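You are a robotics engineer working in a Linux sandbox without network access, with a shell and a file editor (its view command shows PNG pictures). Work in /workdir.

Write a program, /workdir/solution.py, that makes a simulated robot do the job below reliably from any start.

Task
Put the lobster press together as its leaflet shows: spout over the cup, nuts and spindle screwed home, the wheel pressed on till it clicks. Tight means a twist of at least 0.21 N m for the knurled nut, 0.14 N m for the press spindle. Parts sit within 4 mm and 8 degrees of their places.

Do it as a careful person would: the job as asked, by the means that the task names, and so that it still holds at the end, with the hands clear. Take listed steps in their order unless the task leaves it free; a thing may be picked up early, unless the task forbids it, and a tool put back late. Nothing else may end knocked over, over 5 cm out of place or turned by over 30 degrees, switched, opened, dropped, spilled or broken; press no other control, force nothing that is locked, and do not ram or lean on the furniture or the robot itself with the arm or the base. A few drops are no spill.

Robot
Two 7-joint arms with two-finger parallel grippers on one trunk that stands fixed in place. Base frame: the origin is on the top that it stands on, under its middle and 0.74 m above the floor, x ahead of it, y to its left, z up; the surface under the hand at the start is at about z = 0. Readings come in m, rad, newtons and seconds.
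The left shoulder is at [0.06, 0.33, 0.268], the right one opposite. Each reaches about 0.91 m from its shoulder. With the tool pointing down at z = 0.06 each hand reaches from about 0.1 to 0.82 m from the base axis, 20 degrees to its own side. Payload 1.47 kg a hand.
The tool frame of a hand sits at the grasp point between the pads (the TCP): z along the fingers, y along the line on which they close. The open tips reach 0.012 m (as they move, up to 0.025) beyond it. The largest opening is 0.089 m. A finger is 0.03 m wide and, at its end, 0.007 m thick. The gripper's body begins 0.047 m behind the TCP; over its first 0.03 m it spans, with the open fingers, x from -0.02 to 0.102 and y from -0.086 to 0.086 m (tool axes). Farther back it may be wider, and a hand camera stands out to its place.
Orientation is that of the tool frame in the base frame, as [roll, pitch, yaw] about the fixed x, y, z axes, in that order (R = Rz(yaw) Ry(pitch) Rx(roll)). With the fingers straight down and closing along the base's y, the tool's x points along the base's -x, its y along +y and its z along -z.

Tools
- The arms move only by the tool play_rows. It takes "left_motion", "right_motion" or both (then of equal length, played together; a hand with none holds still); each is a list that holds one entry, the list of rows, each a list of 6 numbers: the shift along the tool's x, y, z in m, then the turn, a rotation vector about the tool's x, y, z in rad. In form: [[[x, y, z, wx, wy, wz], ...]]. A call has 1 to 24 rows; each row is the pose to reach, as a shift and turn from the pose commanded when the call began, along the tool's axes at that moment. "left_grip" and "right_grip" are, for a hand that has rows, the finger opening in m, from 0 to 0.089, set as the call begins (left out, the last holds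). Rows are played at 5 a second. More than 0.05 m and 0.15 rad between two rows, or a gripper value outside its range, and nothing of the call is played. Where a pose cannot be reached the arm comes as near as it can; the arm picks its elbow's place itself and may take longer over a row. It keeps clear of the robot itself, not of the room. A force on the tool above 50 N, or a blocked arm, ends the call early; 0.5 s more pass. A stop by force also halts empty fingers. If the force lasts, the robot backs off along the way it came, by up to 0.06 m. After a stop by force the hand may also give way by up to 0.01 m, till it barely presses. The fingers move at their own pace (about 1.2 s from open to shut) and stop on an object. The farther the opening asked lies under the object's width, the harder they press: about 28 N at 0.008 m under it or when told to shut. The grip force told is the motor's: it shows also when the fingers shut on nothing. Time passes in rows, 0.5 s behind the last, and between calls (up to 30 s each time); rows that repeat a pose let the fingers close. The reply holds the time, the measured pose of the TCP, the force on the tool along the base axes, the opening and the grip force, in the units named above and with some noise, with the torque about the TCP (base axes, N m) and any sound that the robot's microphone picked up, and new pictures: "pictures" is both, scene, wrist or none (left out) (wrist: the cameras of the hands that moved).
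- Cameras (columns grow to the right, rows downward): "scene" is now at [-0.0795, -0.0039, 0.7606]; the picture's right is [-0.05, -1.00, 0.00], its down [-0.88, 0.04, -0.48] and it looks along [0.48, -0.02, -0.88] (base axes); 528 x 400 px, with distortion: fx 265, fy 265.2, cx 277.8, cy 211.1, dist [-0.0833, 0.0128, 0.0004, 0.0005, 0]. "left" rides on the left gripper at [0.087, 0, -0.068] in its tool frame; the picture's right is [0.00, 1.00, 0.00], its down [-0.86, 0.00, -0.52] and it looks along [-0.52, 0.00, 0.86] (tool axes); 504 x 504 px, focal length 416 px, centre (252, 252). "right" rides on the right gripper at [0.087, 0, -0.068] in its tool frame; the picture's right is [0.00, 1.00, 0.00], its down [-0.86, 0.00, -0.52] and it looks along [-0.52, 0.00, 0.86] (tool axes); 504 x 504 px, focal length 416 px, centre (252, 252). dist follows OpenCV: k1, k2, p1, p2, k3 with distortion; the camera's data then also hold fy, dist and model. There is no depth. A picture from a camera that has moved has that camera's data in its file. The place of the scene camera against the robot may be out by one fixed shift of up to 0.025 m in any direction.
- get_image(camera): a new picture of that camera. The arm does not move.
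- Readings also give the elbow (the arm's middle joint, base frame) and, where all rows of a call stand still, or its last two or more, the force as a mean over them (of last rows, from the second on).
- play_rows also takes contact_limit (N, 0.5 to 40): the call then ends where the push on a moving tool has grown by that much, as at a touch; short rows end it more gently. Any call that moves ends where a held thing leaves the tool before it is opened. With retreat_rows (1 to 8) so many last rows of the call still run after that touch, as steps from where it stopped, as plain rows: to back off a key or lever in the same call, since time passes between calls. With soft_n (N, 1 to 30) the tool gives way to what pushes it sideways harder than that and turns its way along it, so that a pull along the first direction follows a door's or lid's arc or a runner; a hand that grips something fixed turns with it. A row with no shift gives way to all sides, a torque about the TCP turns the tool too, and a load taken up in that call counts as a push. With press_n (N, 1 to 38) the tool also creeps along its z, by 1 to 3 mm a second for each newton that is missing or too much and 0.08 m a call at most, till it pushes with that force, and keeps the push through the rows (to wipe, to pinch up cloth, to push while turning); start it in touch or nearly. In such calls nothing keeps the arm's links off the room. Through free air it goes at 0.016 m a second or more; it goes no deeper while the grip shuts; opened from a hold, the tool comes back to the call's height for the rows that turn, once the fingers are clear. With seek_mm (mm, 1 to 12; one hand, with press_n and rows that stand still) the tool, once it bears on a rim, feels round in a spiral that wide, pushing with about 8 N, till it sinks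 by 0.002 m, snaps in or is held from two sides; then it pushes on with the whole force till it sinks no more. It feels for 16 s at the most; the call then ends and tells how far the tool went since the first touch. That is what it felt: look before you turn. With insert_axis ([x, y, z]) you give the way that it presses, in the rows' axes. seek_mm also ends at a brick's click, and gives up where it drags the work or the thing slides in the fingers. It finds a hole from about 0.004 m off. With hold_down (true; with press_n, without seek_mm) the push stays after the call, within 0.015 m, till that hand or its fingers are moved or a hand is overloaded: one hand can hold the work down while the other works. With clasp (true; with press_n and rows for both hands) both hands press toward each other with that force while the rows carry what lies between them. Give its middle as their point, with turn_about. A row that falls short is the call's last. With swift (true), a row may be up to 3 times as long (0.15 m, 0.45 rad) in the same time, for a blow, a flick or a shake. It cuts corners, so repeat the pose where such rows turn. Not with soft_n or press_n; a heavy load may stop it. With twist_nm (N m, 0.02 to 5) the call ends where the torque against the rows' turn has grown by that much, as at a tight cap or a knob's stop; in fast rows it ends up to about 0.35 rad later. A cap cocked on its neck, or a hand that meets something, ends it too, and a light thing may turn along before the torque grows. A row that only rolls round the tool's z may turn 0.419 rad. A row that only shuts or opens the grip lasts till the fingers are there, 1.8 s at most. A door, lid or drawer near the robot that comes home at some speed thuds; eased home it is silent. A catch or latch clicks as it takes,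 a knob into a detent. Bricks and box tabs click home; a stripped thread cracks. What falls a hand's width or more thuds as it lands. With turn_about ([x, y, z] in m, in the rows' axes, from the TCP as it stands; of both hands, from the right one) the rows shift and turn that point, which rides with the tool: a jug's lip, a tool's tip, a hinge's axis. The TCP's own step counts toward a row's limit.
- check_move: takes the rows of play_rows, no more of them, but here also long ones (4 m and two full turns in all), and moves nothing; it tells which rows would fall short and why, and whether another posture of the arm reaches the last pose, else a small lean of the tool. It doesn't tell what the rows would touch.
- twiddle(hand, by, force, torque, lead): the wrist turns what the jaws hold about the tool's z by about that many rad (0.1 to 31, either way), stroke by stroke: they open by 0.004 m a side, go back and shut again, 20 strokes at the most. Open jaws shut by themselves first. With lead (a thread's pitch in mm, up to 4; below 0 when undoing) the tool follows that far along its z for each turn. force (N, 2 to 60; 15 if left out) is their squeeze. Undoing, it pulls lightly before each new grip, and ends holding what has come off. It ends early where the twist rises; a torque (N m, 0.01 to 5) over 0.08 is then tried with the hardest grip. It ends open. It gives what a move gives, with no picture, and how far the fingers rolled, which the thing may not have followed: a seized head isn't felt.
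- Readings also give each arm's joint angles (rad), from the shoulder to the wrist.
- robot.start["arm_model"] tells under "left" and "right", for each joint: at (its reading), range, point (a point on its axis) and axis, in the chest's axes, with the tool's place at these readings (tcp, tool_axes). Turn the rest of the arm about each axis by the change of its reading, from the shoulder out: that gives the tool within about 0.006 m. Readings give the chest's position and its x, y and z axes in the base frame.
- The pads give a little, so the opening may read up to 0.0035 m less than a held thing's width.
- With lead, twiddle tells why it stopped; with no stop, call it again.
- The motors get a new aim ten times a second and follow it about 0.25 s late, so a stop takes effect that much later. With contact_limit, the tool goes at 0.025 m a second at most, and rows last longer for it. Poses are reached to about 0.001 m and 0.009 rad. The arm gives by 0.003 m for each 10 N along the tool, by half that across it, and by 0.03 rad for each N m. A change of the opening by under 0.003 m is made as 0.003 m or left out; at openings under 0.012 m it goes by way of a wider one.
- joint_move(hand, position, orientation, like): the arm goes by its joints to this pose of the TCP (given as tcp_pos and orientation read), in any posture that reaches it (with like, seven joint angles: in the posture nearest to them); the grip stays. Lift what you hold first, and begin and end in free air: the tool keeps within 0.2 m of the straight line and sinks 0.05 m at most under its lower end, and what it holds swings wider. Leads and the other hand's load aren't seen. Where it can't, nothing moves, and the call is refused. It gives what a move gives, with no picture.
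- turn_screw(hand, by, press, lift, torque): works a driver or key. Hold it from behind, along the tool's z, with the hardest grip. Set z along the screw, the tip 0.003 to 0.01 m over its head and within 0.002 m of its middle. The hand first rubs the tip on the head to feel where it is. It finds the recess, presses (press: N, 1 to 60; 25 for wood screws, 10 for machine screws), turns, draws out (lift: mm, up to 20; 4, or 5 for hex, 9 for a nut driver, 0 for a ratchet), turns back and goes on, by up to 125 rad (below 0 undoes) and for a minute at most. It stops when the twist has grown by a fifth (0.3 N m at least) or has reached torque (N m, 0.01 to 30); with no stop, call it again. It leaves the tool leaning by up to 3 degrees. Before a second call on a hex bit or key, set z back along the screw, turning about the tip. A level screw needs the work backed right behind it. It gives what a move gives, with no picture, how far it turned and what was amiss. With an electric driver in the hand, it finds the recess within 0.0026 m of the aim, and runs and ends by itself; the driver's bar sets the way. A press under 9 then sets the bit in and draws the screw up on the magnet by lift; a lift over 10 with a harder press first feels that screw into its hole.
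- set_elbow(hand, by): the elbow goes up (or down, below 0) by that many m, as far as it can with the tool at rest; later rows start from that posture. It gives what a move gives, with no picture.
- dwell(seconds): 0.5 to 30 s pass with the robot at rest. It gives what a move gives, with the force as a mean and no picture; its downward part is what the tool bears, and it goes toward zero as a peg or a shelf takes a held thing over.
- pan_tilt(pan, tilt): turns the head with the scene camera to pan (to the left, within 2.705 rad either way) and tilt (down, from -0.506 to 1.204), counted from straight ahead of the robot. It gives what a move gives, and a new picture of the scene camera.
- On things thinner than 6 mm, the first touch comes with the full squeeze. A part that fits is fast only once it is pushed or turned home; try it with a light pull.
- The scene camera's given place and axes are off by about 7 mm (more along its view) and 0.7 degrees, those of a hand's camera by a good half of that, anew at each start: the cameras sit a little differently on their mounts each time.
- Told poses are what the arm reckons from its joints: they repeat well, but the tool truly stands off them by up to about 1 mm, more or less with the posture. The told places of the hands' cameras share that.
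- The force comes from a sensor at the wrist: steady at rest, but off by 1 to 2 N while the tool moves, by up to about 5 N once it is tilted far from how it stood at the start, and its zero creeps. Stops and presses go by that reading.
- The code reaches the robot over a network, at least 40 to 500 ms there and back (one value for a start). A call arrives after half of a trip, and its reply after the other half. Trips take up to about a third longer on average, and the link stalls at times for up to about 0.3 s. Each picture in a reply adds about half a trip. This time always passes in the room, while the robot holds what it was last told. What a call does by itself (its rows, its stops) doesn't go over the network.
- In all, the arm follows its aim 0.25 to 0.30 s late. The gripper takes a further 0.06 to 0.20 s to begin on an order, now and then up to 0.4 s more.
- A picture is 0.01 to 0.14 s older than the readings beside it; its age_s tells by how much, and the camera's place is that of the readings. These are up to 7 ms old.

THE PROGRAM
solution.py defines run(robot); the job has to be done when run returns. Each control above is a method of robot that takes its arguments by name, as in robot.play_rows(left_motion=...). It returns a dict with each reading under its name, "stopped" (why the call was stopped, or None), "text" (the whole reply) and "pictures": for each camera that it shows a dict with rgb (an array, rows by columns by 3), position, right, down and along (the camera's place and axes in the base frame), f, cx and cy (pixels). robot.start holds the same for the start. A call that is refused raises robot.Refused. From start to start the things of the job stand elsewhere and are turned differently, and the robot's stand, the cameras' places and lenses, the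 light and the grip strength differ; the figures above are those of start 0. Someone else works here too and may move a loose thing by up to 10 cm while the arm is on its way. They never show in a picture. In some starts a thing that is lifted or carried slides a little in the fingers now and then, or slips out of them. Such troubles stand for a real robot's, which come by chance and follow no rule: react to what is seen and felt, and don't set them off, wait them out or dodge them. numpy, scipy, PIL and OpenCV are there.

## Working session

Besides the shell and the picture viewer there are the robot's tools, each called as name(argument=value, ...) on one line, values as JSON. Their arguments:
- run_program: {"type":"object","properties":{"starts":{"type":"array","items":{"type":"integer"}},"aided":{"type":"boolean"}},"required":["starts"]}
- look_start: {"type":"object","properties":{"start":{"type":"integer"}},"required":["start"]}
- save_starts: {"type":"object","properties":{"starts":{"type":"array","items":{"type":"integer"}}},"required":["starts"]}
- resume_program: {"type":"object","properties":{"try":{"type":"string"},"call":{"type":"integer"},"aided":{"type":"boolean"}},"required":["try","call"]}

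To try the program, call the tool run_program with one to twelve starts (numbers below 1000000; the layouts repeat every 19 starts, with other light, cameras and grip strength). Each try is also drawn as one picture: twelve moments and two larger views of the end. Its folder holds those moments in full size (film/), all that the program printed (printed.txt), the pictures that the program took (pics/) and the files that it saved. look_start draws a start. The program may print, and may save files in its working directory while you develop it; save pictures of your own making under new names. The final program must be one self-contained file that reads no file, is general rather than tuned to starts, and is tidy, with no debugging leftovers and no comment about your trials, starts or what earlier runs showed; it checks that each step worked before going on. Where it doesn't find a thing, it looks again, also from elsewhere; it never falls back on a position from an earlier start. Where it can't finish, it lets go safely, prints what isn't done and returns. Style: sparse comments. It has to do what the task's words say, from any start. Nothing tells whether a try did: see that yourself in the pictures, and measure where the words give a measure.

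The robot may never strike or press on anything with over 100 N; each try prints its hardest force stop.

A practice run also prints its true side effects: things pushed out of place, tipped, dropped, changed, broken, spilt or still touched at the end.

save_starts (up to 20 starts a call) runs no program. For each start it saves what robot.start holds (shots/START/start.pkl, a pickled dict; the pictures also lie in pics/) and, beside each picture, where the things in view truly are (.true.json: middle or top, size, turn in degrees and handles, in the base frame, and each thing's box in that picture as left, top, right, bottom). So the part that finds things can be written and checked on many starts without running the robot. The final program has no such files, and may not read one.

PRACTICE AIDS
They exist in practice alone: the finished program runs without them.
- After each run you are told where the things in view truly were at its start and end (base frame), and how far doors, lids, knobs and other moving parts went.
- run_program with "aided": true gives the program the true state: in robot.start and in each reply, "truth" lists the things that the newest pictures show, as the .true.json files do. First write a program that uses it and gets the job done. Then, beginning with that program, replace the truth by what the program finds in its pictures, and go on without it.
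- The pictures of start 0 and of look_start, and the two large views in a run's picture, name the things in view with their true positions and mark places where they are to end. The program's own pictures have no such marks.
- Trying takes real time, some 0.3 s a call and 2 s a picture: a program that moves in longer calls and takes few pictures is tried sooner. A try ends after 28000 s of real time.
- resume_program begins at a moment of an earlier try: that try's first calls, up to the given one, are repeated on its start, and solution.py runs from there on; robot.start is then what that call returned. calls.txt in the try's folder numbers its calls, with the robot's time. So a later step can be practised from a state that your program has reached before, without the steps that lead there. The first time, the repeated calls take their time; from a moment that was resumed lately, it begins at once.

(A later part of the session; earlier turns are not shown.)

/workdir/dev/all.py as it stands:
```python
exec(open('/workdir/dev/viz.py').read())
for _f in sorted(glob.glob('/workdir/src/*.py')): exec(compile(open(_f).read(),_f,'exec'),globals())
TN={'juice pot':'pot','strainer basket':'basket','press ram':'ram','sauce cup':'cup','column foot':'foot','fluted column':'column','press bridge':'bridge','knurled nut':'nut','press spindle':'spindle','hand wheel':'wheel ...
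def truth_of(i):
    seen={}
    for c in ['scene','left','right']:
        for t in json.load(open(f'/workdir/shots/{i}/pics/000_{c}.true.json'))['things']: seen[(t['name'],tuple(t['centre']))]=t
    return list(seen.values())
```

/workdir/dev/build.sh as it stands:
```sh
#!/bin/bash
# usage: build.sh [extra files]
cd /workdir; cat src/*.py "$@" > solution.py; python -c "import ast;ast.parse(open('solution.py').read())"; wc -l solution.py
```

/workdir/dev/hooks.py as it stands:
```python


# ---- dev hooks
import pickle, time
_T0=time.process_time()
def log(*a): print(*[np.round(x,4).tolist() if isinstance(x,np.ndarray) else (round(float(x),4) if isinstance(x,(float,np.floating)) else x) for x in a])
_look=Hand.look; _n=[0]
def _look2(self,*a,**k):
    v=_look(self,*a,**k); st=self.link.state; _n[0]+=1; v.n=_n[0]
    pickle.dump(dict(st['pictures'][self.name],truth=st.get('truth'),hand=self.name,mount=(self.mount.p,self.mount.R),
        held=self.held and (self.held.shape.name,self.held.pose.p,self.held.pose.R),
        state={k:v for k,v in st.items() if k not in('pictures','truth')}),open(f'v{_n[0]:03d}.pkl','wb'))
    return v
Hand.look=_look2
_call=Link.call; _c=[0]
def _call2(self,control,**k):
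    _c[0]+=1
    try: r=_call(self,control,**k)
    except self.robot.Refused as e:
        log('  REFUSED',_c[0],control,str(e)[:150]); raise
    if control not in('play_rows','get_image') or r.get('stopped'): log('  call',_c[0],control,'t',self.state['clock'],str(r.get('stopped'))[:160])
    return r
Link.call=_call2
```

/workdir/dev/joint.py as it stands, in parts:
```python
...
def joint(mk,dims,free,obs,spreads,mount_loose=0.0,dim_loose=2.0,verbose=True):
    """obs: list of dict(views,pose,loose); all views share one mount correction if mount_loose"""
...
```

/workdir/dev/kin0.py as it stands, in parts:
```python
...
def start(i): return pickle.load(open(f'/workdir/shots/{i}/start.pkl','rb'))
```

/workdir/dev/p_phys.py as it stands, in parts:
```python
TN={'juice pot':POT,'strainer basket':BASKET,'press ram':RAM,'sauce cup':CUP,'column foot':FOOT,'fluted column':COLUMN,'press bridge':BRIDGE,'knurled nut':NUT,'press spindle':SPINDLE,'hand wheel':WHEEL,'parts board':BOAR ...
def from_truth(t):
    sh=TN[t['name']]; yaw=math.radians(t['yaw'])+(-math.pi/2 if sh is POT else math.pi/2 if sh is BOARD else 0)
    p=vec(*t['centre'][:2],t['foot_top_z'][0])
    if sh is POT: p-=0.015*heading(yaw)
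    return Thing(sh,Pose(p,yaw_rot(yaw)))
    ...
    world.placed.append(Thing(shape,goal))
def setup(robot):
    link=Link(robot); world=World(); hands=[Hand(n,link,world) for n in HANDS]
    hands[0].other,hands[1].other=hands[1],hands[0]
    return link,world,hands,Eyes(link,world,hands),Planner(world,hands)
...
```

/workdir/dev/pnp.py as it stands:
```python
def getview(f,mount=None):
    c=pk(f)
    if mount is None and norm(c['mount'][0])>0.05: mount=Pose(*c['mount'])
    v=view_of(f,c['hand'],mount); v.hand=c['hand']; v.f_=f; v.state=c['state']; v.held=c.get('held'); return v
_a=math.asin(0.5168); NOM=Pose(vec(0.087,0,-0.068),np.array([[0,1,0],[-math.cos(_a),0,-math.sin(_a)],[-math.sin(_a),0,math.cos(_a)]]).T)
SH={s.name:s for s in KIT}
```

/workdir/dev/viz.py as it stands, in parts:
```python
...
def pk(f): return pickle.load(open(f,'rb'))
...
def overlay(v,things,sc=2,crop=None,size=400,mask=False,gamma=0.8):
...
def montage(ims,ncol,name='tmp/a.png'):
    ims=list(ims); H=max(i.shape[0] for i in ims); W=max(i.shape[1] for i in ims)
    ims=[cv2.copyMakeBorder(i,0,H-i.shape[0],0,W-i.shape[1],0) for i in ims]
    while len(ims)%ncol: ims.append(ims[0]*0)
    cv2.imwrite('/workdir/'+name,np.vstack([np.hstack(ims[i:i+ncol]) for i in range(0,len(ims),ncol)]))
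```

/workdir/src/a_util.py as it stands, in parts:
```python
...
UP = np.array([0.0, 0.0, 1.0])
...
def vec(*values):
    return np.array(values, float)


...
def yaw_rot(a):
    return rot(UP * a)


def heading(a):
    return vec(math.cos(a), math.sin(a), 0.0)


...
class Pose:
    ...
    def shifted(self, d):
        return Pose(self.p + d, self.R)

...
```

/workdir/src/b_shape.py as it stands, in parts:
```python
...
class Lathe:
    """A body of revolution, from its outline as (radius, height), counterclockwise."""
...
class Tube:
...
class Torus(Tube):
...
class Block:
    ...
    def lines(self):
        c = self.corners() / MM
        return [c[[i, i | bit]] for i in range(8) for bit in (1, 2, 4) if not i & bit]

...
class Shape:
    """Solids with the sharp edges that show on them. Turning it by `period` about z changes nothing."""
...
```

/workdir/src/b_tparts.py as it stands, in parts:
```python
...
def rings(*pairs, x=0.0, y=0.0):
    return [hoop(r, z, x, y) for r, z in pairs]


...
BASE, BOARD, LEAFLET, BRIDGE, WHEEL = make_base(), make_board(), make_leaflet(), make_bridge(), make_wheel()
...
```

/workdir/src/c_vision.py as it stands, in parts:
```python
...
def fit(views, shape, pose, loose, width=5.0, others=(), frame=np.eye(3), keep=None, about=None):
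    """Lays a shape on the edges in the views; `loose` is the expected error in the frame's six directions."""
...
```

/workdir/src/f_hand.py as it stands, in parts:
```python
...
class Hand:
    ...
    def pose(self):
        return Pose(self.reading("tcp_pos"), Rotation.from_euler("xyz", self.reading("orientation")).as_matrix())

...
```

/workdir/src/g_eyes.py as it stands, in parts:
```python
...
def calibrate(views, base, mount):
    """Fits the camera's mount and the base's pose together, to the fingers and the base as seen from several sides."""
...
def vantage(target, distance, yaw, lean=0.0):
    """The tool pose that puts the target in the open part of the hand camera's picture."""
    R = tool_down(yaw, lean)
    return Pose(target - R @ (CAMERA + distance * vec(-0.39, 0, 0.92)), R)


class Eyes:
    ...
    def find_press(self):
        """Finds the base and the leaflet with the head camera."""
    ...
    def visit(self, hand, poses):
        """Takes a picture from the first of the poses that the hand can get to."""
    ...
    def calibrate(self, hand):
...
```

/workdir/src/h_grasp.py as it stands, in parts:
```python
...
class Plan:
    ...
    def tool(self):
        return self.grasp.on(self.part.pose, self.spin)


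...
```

View /workdir/tmp/a.png

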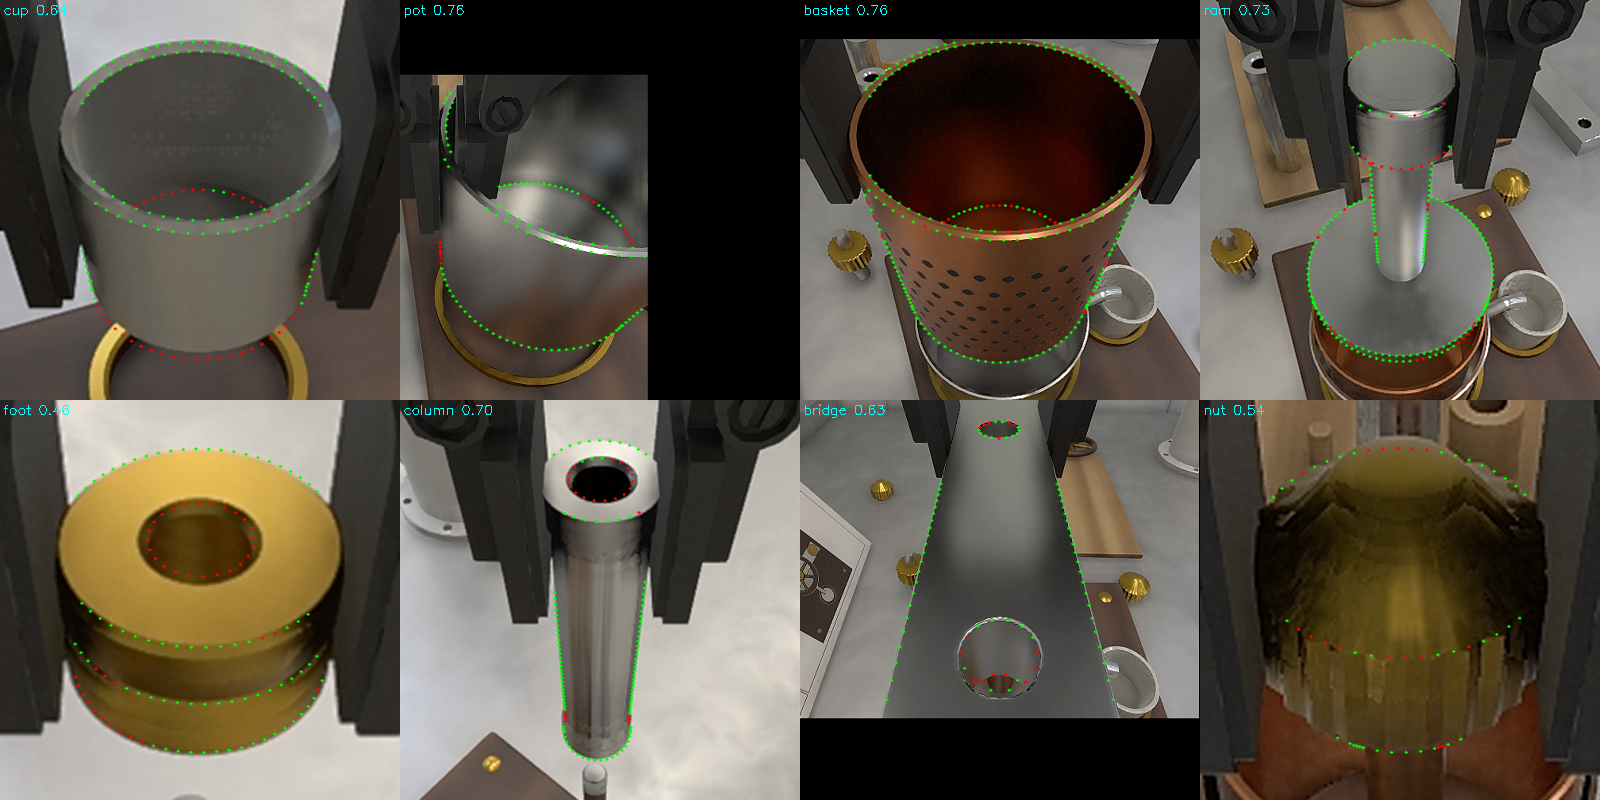

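```bash
cd /workdir; cat > dev/p_close.py <<'E'

def run(robot):
    link,world,hands,eyes,planner=setup(robot); eyes.find_press()
    T=[from_truth(t) for t in robot.start['truth'] if t['name'] in TN]
    world.board=[t for t in T if t.shape is BOARD][0]; world.loose=[t for t in T if t.shape is not BOARD]
    for hand in hands[::-1]:
        eyes.calibrate(hand); log(hand.name,hand.site.p,hand.site.yaw); done=set()
        for t in sorted(world.loose,key=lambda t:t.pose.p[1]):
            if (t.pose.p[1]>0)!=(hand.name=='left') or t.shape in done: continue
            done.add(t.shape); y0=hand.pose.yaw+math.pi
            for d,lean,a in ((0.17,0,0),(0.17,0.7,1.5),(0.17,-0.45,1.5),(0.17,0.9,3)):
                d+=t.shape.size
                v=eyes.visit(hand,[vantage(t.middle,d+e,y0+a+b,lean) for e in (0,0.04) for b in (0,0.5,-0.5,1,-1,1.6,-1.6,2.3,-2.3,3.1)])
                log(t.shape.name,t.pose.p,v and v.n)
E
python - <<'E'
s=open('/workdir/dev/p_phys.py').read()
a=s[:s.index('STEPS=')]+s[s.index('def setup'):s.index('def run')]
open('/workdir/dev/aid.py','w').write(a)
E
dev/build.sh dev/hooks.py dev/aid.py dev/p_close.py
```

```text
1310 solution.py
```

run_program(starts=[0], aided=true)

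```text
start 0: the program ran to its end; ended at 381 s after 135 calls; force stops 0; side effects: none; picture: runs/011_start0/film.png
truly, at the start (base frame, m): juice pot middle [0.39, 0.245, 0.033], turned -28.0 degrees; strainer basket middle [0.463, 0.413, 0.041], turned -158.0 degrees; press ram middle [0.278, 0.39, 0.049], turned -132.0 degrees; sauce cup middle [0.149, 0.093, 0.016], turned 6.0 degrees; column foot middle [0.392, -0.283, 0.017], turned -138.0 degrees; fluted column middle [0.415, -0.142, 0.058], turned -91.0 degrees; column foot middle [0.219, 0.099, 0.009], turned 83.0 degrees; fluted column middle [0.413, -0.202, 0.058], turned -91.0 degrees; press bridge middle [0.173, -0.17, 0.009], turned -85.0 degrees; knurled nut middle [0.253, -0.055, 0.013], turned 127.0 degrees; knurled nut middle [0.55, -0.223, 0.013], turned 85.0 degrees; press spindle middle [0.468, -0.053, 0.029], turned -169.0 degrees; hand wheel middle [0.268, -0.368, 0.015], turned -25.0 degrees; lobster press leaflet middle [0.619, 0.095, 0.133], turned -87.0 degrees; parts board middle [0.333, -0.22, 0.019], turned -91.0 degrees
truly, at the end (base frame, m): juice pot middle [0.39, 0.245, 0.033], turned -28.0 degrees; strainer basket middle [0.463, 0.413, 0.041], turned -158.0 degrees; press ram middle [0.278, 0.39, 0.049], turned -132.0 degrees; sauce cup middle [0.149, 0.093, 0.016], turned 6.0 degrees; column foot middle [0.392, -0.283, 0.017], turned -138.0 degrees; fluted column middle [0.415, -0.142, 0.058], turned -91.0 degrees; column foot middle [0.219, 0.099, 0.009], turned 83.0 degrees; fluted column middle [0.413, -0.202, 0.058], turned -91.0 degrees; press bridge middle [0.173, -0.17, 0.009], turned -85.0 degrees; knurled nut middle [0.253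, -0.055, 0.013], turned 127.0 degrees; knurled nut middle [0.55, -0.223, 0.013], turned 85.0 degrees; press spindle middle [0.468, -0.053, 0.029], turned -169.0 degrees; hand wheel middle [0.268, -0.368, 0.015], turned -25.0 degrees; lobster press leaflet middle [0.619, 0.095, 0.133], turned -87.0 degrees
right [0.3855, 0.0543, -0.0] 0.0015
wheel [0.268, -0.368, -0.006] 4
  call 12 joint_move t 31.8 None
wheel [0.268, -0.368, -0.006] 5
wheel [0.268, -0.368, -0.006] 6
wheel [0.268, -0.368, -0.006] 7
foot [0.392, -0.283, 0.008] 8
foot [0.392, -0.283, 0.008] 9
  call 28 joint_move t 84.2 None
foot [0.392, -0.283, 0.008] 10
foot [0.392, -0.283, 0.008] 11
nut [0.55, -0.223, 0.0] 12
nut [0.55, -0.223, 0.0] 13
nut [0.55, -0.223, 0.0] 14
nut [0.55, -0.223, 0.0] 15
column [0.413, -0.202, 0.008] 16
column [0.413, -0.202, 0.008] 17
column [0.413, -0.202, 0.008] 18
column [0.413, -0.202, 0.008] 19
  call 55 joint_move t 164.1 None
bridge [0.173, -0.17, 0.0] 20
bridge [0.173, -0.17, 0.0] 21
  call 61 joint_move t 183.9 None
bridge [0.173, -0.17, 0.0] 22
bridge [0.173, -0.17, 0.0] 23
spindle [0.468, -0.053, 0.0] 24
spindle [0.468, -0.053, 0.0] None
spindle [0.468, -0.053, 0.0] 25
spindle [0.468, -0.053, 0.0] 26
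left [0.3861, 0.0546, 0.0005] 0.0005
cup [0.149, 0.093, 0.0] 30
cup [0.149, 0.093, 0.0] 31
cup [0.149, 0.093, 0.0] 32
cup [0.149, 0.093, 0.0] 33
foot [0.219, 0.099, 0.0] 34
foot [0.219, 0.099, 0.0] 35
foot [0.219, 0.099, 0.0] 36
foot [0.219, 0.099, 0.0] 37
pot [0.397, 0.2582, 0.0] 38
pot [0.397, 0.2582, 0.0] 39
  call 111 joint_move t 319.4 None
pot [0.397, 0.2582, 0.0] 40
pot [0.397, 0.2582, 0.0] 41
ram [0.278, 0.39, 0.0] 42
ram [0.278, 0.39, 0.0] 43
ram [0.278, 0.39, 0.0] 44
ram [0.278, 0.39, 0.0] 45
basket [0.463, 0.413, 0.0] 46
basket [0.463, 0.413, 0.0] 47
basket [0.463, 0.413, 0.0] 48
basket [0.463, 0.413, 0.0] 49
```

```bash
cd /workdir; cat > dev/obs11.py <<'E'
O11={'wheel':((.268,-.368,0.002),(4,5,6,7)),'foot':((.392,-.283,.008),(8,9,10,11)),'nut':((.55,-.223,0),(12,13,14,15)),'column':((.413,-.202,.008),(16,17,18,19)),'bridge':((.173,-.17,0),(20,21,22,23)),
'spindle':((.468,-.053,0),(24,25,26)),'cup':((.149,.093,0),(30,31,32,33)),'foot2':((.219,.099,0),(34,35,36,37)),'pot':((.397,.2582,0),(38,39,40,41)),'ram':((.278,.39,0),(42,43,44,45)),'basket':((.463,.413,0),(46,47,48,49))}
Y11={'wheel':-25,'bridge':-85,'pot':-118}
def obs11(k):
    p,ns=O11[k]; return [getview(f'runs/011_start0/v{n:03d}.pkl') for n in ns],Pose(p,yaw_rot(math.radians(Y11.get(k,0))))
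E
cat > tmp/c12.py <<'E'
exec(open('dev/all.py').read()); exec(open('dev/pnp.py').read()); exec(open('dev/obs11.py').read())
ims=[]
for k in sys.argv[1:]:
    V,P=obs11(k); sh=SH[k.rstrip('2')]; L=vec(.002,.002,.0005,.002,.002,.04)
    if k=='wheel': L[2:5]=.003,.1,.1; P=fit(V,sh,P,L,9).pose
    t=fit(V,sh,P,L,4); print(k,(t.pose.p-P.p).round(4),t.score)
    ims+=[overlay(v,[t],crop=t,size=380,gamma=0.6) for v in (V+V)[:4]]
montage(ims,4)
E
python tmp/c12.py foot2 nut spindle cup
```

```text
foot2 [0.0004 0.     0.0006] 0.6691986969611781
nut [ 0.0005  0.0007 -0.0004] 0.7422932559340851
spindle [-0.0008  0.0002 -0.0002] 0.562379787298823
cup [-0.0006  0.0007 -0.001 ] 0.6690623937940963
```

View /workdir/tmp/a.png

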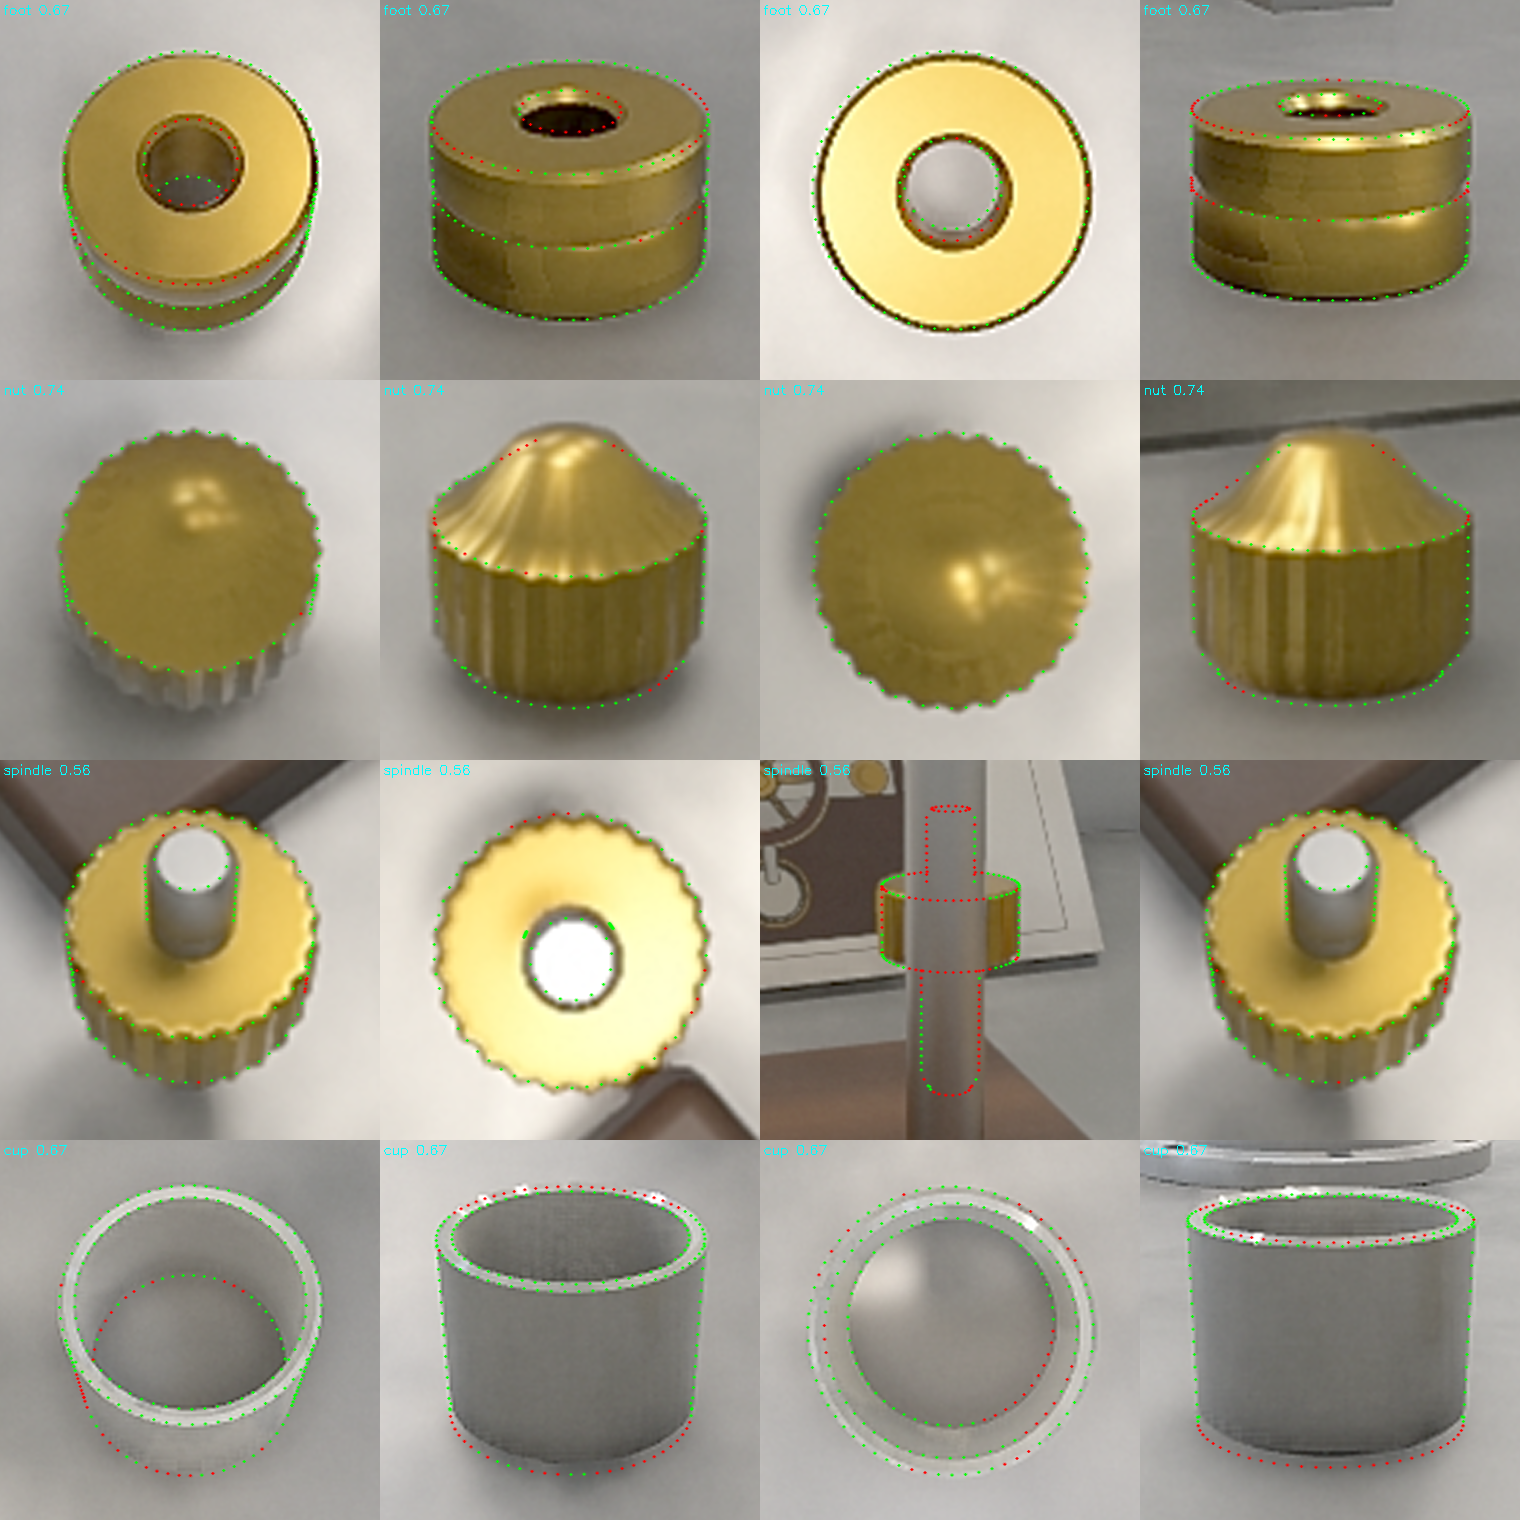

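```bash
cd /workdir; python tmp/c12.py column bridge wheel pot
```

```text
column [-0.0001  0.0005 -0.0004] 0.5992754857877798
bridge [-0.0005  0.0005  0.0002] 0.7093836999914657
wheel [-0. -0. -0.] 0.696835927823362
pot [-0.0003  0.0003  0.0004] 0.6500611106266443
```

View /workdir/tmp/a.png

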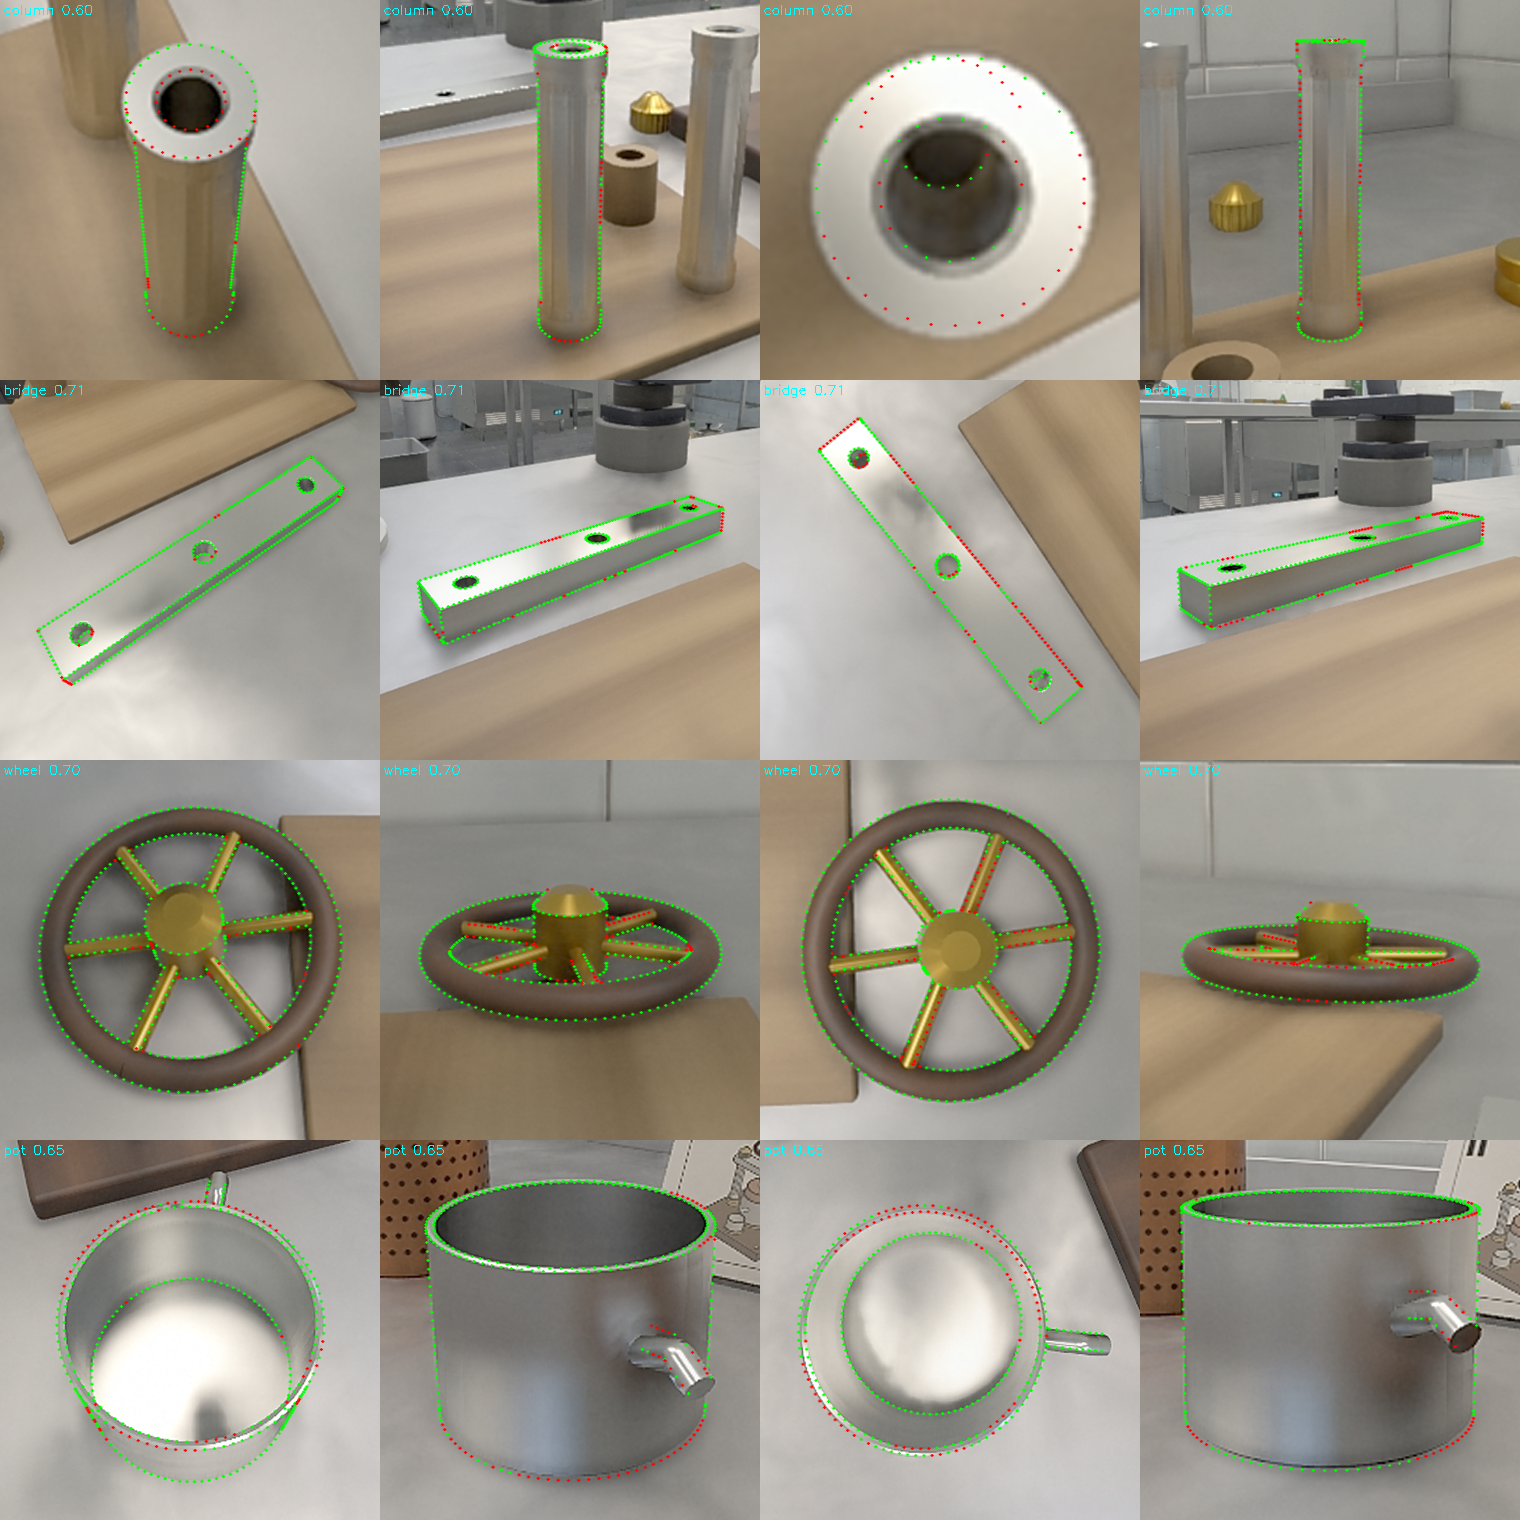

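```bash
cd /workdir; cat > tmp/c13.py <<'E'
exec(open('dev/all.py').read()); exec(open('dev/pnp.py').read()); exec(open('dev/obs11.py').read()); exec(open('dev/joint.py').read())
M9=pk('tmp/m9.pkl')
def v9(n):
    f=f'runs/009_start0/v{n:03d}.pkl'; return getview(f,Pose(*M9['009_start0',pk(f)['hand']][:2]))
def ves(d,name,step,extra=()):
    return Shape(name,[Lathe([(0,0),(d['fr']-d['fc'],0),(d['fr'],d['fc']),(d['r'],d['h']),(d['ri'],d['h']),(d['ir'],d['iz']),(0,d['iz'])]),*extra],rings((d['r'],d['h']),(d['ri'],d['h']),(d['fr'],d['fc']),(d['ir'],d['iz'])),math.tau if extra else 0,step)
MK=dict(
foot=(lambda d:Shape('foot',[Lathe([(d['b'],0),(d['r']-1,0),(d['r'],d['lo']),(d['r'],d['hi']),(d['rt'],d['h']),(d['bc'],d['h']),(d['b'],d['h']-1.2)])],rings((d['rt'],d['h']),(d['bc'],d['h']),(d['r'],d['lo']),(d['r'],d['hi']),(d['b'],0.01)),step=1.5),dict(b=5.6,r=16,lo=1,hi=17,rt=15,h=18,bc=6.7),(27,28,29),(32,33,34)),
column=(lambda d:Shape('column',[Lathe([(5.5,0),(d['r'],0),(d['r'],6),(d['s'],7),(d['s'],93),(d['r'],94),(d['r'],d['h']),(d['bc'],d['h']),(d['b'],d['h']-1.2)])],rings((d['r'],d['h']),(d['bc'],d['h']),(d['r'],0),(d['b'],d['h']-1.2))),dict(b=5.5,r=11.2,s=10.3,h=100,bc=6.7),(37,38,39),(42,43,44)),
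nut=(lambda d:Shape('nut',[Lathe([(5.2,0),(d['r0'],0),(d['r'],d['lo']),(d['r'],d['hi']),(d['m'],20),(d['t'],24),(0,25),(0,14),(5.2,14)])],rings((d['r'],d['lo']),(d['r'],d['hi']),(d['t'],24)),step=1.5),dict(r0=11,r=14.5,lo=3,hi=16.5,m=9.5,t=5.3),(52,53,54)),
cup=(lambda d:ves(d,'cup',2),dict(fr=20.1,fc=1.5,r=21.25,h=31,ri=18.8,ir=17.6,iz=3.2),(7,8,9)),
pot=(lambda d:ves(d,'pot',3,[Tube([(46,0,d['z0']),(d['x1'],0,d['z1']),(d['x2'],0,d['z2'])],d['sr'])]),dict(fr=46,fc=1.5,r=46.1,h=65.6,ri=43.6,ir=43.6,iz=3.2,z0=42,x1=62,z1=46,x2=74,z2=41,sr=3.8),(12,13,14)),
basket=(lambda d:ves(d,'basket',3),dict(fr=41,fc=1,r=41,h=82,ri=38.6,ir=38.6,iz=3.2),(17,18,19)),
ram=(lambda d:Shape('ram',[Lathe([(0,0),(d['r'],0),(d['r'],d['h0']),(d['s'],10),(d['s'],79.5),(12.4,79.5),(d['k'],d['k0']),(d['k'],d['k1']),(d['kt'],d['h']),(0,d['h'])])],rings((d['r'],0),(d['r'],d['h0']),(d['k'],d['k0']),(d['kt'],d['h'])),step=2.5),dict(r=36.5,h0=6.3,s=8.8,k=13.9,k0=81,k1=96.7,kt=12.6,h=98.2),(22,23,24)),
bridge=(lambda d:(lambda b:Shape('bridge',[b]+[Lathe([(0,-2),(r,-2),(r,20),(0,20)],(x,0,0),hole=True) for x,r in((-80,5.6),(80,5.6),(0,6))],b.lines()+[l for x,r in((-d['x'],d['r']),(d['x'],d['r']),(0,d['rc'])) for l in rings((r,d['h']),x=x)],math.pi,2.5))(Block((-d['l'],-d['w'],0),(d['l'],d['w'],d['h']))),dict(l=98,w=15,h=18,x=80,r=6,rc=6.8),(47,48,49)),
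wheel=(lambda d:Shape('wheel',[Torus(d['R'],d['z'],d['t'],'dark'),Lathe([(0,0),(d['r'],0),(d['r'],d['h1']),(d['rt'],d['h']),(0,d['h'])])]+[Tube([heading(a)*12+UP*d['s0'],heading(a)*39.5+UP*d['s1']],d['sr']) for a in np.arange(6)*math.pi/3],rings((d['r'],d['h1']),(d['r'],0),(d['rt'],d['h'])),math.pi/3,2.5),dict(R=44,z=8.3,t=4.7,r=12,h1=21.5,rt=6.6,h=27,s0=9,s1=9,sr=2.2)),
spindle=(lambda d:Shape('spindle',[Lathe([(0,0),(4.2,0),(d['t'],3),(d['t'],d['c0']),(0,d['c0'])]),Lathe([(0,d['c0']),(d['r'],d['c0']),(d['r'],d['c1']),(0,d['c1'])]),Lathe([(0,d['c1']),(d['p'],d['c1']),(d['p'],57),(d['pt'],d['h']),(0,d['h'])])],rings((4.2,0),(d['r'],d['c0']),(d['r'],d['c1']),(d['pt'],d['h'])),step=1.5),dict(t=5.9,c0=28.5,r=13.8,c1=42.5,p=4.8,pt=3.8,h=58)))
ims=[]
for k in sys.argv[1:]:
    mk,d,*sets=MK[k]; sh=mk(d); obs=[]
    for kk in [k]+(['foot2'] if k=='foot' else []):
        V,P=obs11(kk); L=vec(.002,.002,.0003,.002,.002,.04)
        if k=='spindle': V=V[:2]
        if k=='column': L[3:5]=.01
        if k=='wheel': L[2:5]=.003,.1,.1; P=fit(V,sh,P,L,9).pose
        obs.append(dict(views=V,pose=fit(V,sh,P,L,3).pose,loose=L))
    for s in sets:
        v=v9(s[2]); held=Pose(*v.held[1:]); L=vec(.002,.002,.002,.003,.003,.01)
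        H=v.tool@held.shifted(vec(-.0015,0,-.0013)); obs.append(dict(views=[v],pose=fit([v],sh,H,L,5).pose,loose=L))
    d,out,_=joint(mk,d,list(d),obs,[1.5,1.2,1,.8,.8],dim_loose=0.7)
    ims+=[overlay(o['views'][i],[t],crop=t,size=300,gamma=.6) for o,t,i in((obs[0],out[0],0),(obs[0],out[0],1),(obs[-1],out[-1],-1))]
montage(ims,6)
E
python tmp/c13.py foot column nut cup pot basket ram bridge wheel spindle | grep -v '^  '
```

```text
foot b=6.21(0.12), r=15.81(0.04), lo=0.86(0.20), hi=16.97(0.19), rt=14.99(0.04), h=18.08(0.19), bc=6.64(0.05)
column b=5.52(0.09), r=11.57(0.06), s=10.52(0.05), h=99.71(0.20), bc=6.62(0.07)
nut r0=11.23(0.48), r=14.42(0.05), lo=2.84(0.20), hi=15.92(0.15), m=9.47(0.33), t=4.96(0.12)
cup fr=20.02(0.10), fc=1.56(0.28), r=21.29(0.06), h=30.64(0.25), ri=18.81(0.06), ir=17.79(0.12), iz=4.19(0.35)
pot fr=45.87(0.11), fc=1.54(0.27), r=45.69(0.06), h=65.59(0.23), ri=43.31(0.06), ir=43.39(0.13), iz=3.79(0.40), z0=41.67(0.44), x1=61.95(0.65), z1=46.16(0.44), x2=73.94(0.68), z2=40.86(0.60), sr=3.48(0.14)
basket fr=40.92(0.09), fc=1.88(0.29), r=41.03(0.05), h=81.78(0.25), ri=38.51(0.06), ir=38.64(0.15), iz=3.67(0.44)
ram r=36.29(0.06), h0=5.91(0.17), s=8.88(0.07), k=14.00(0.11), k0=78.96(0.22), k1=96.70(0.70), kt=12.52(0.09), h=96.98(0.19)
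bridge l=97.46(0.10), w=14.64(0.05), h=17.47(0.11), x=79.76(0.16), r=5.84(0.05), rc=6.75(0.13)
wheel R=43.91(0.02), z=8.74(0.25), t=4.72(0.04), r=11.85(0.09), h1=21.97(0.29), rt=5.94(0.16), h=27.03(0.30), s0=8.66(0.30), s1=8.96(0.30), sr=2.55(0.05)
spindle t=5.90(0.70), c0=27.76(0.54), r=13.70(0.08), c1=42.44(0.42), p=4.86(0.22), pt=3.68(0.14), h=57.53(0.49)
```

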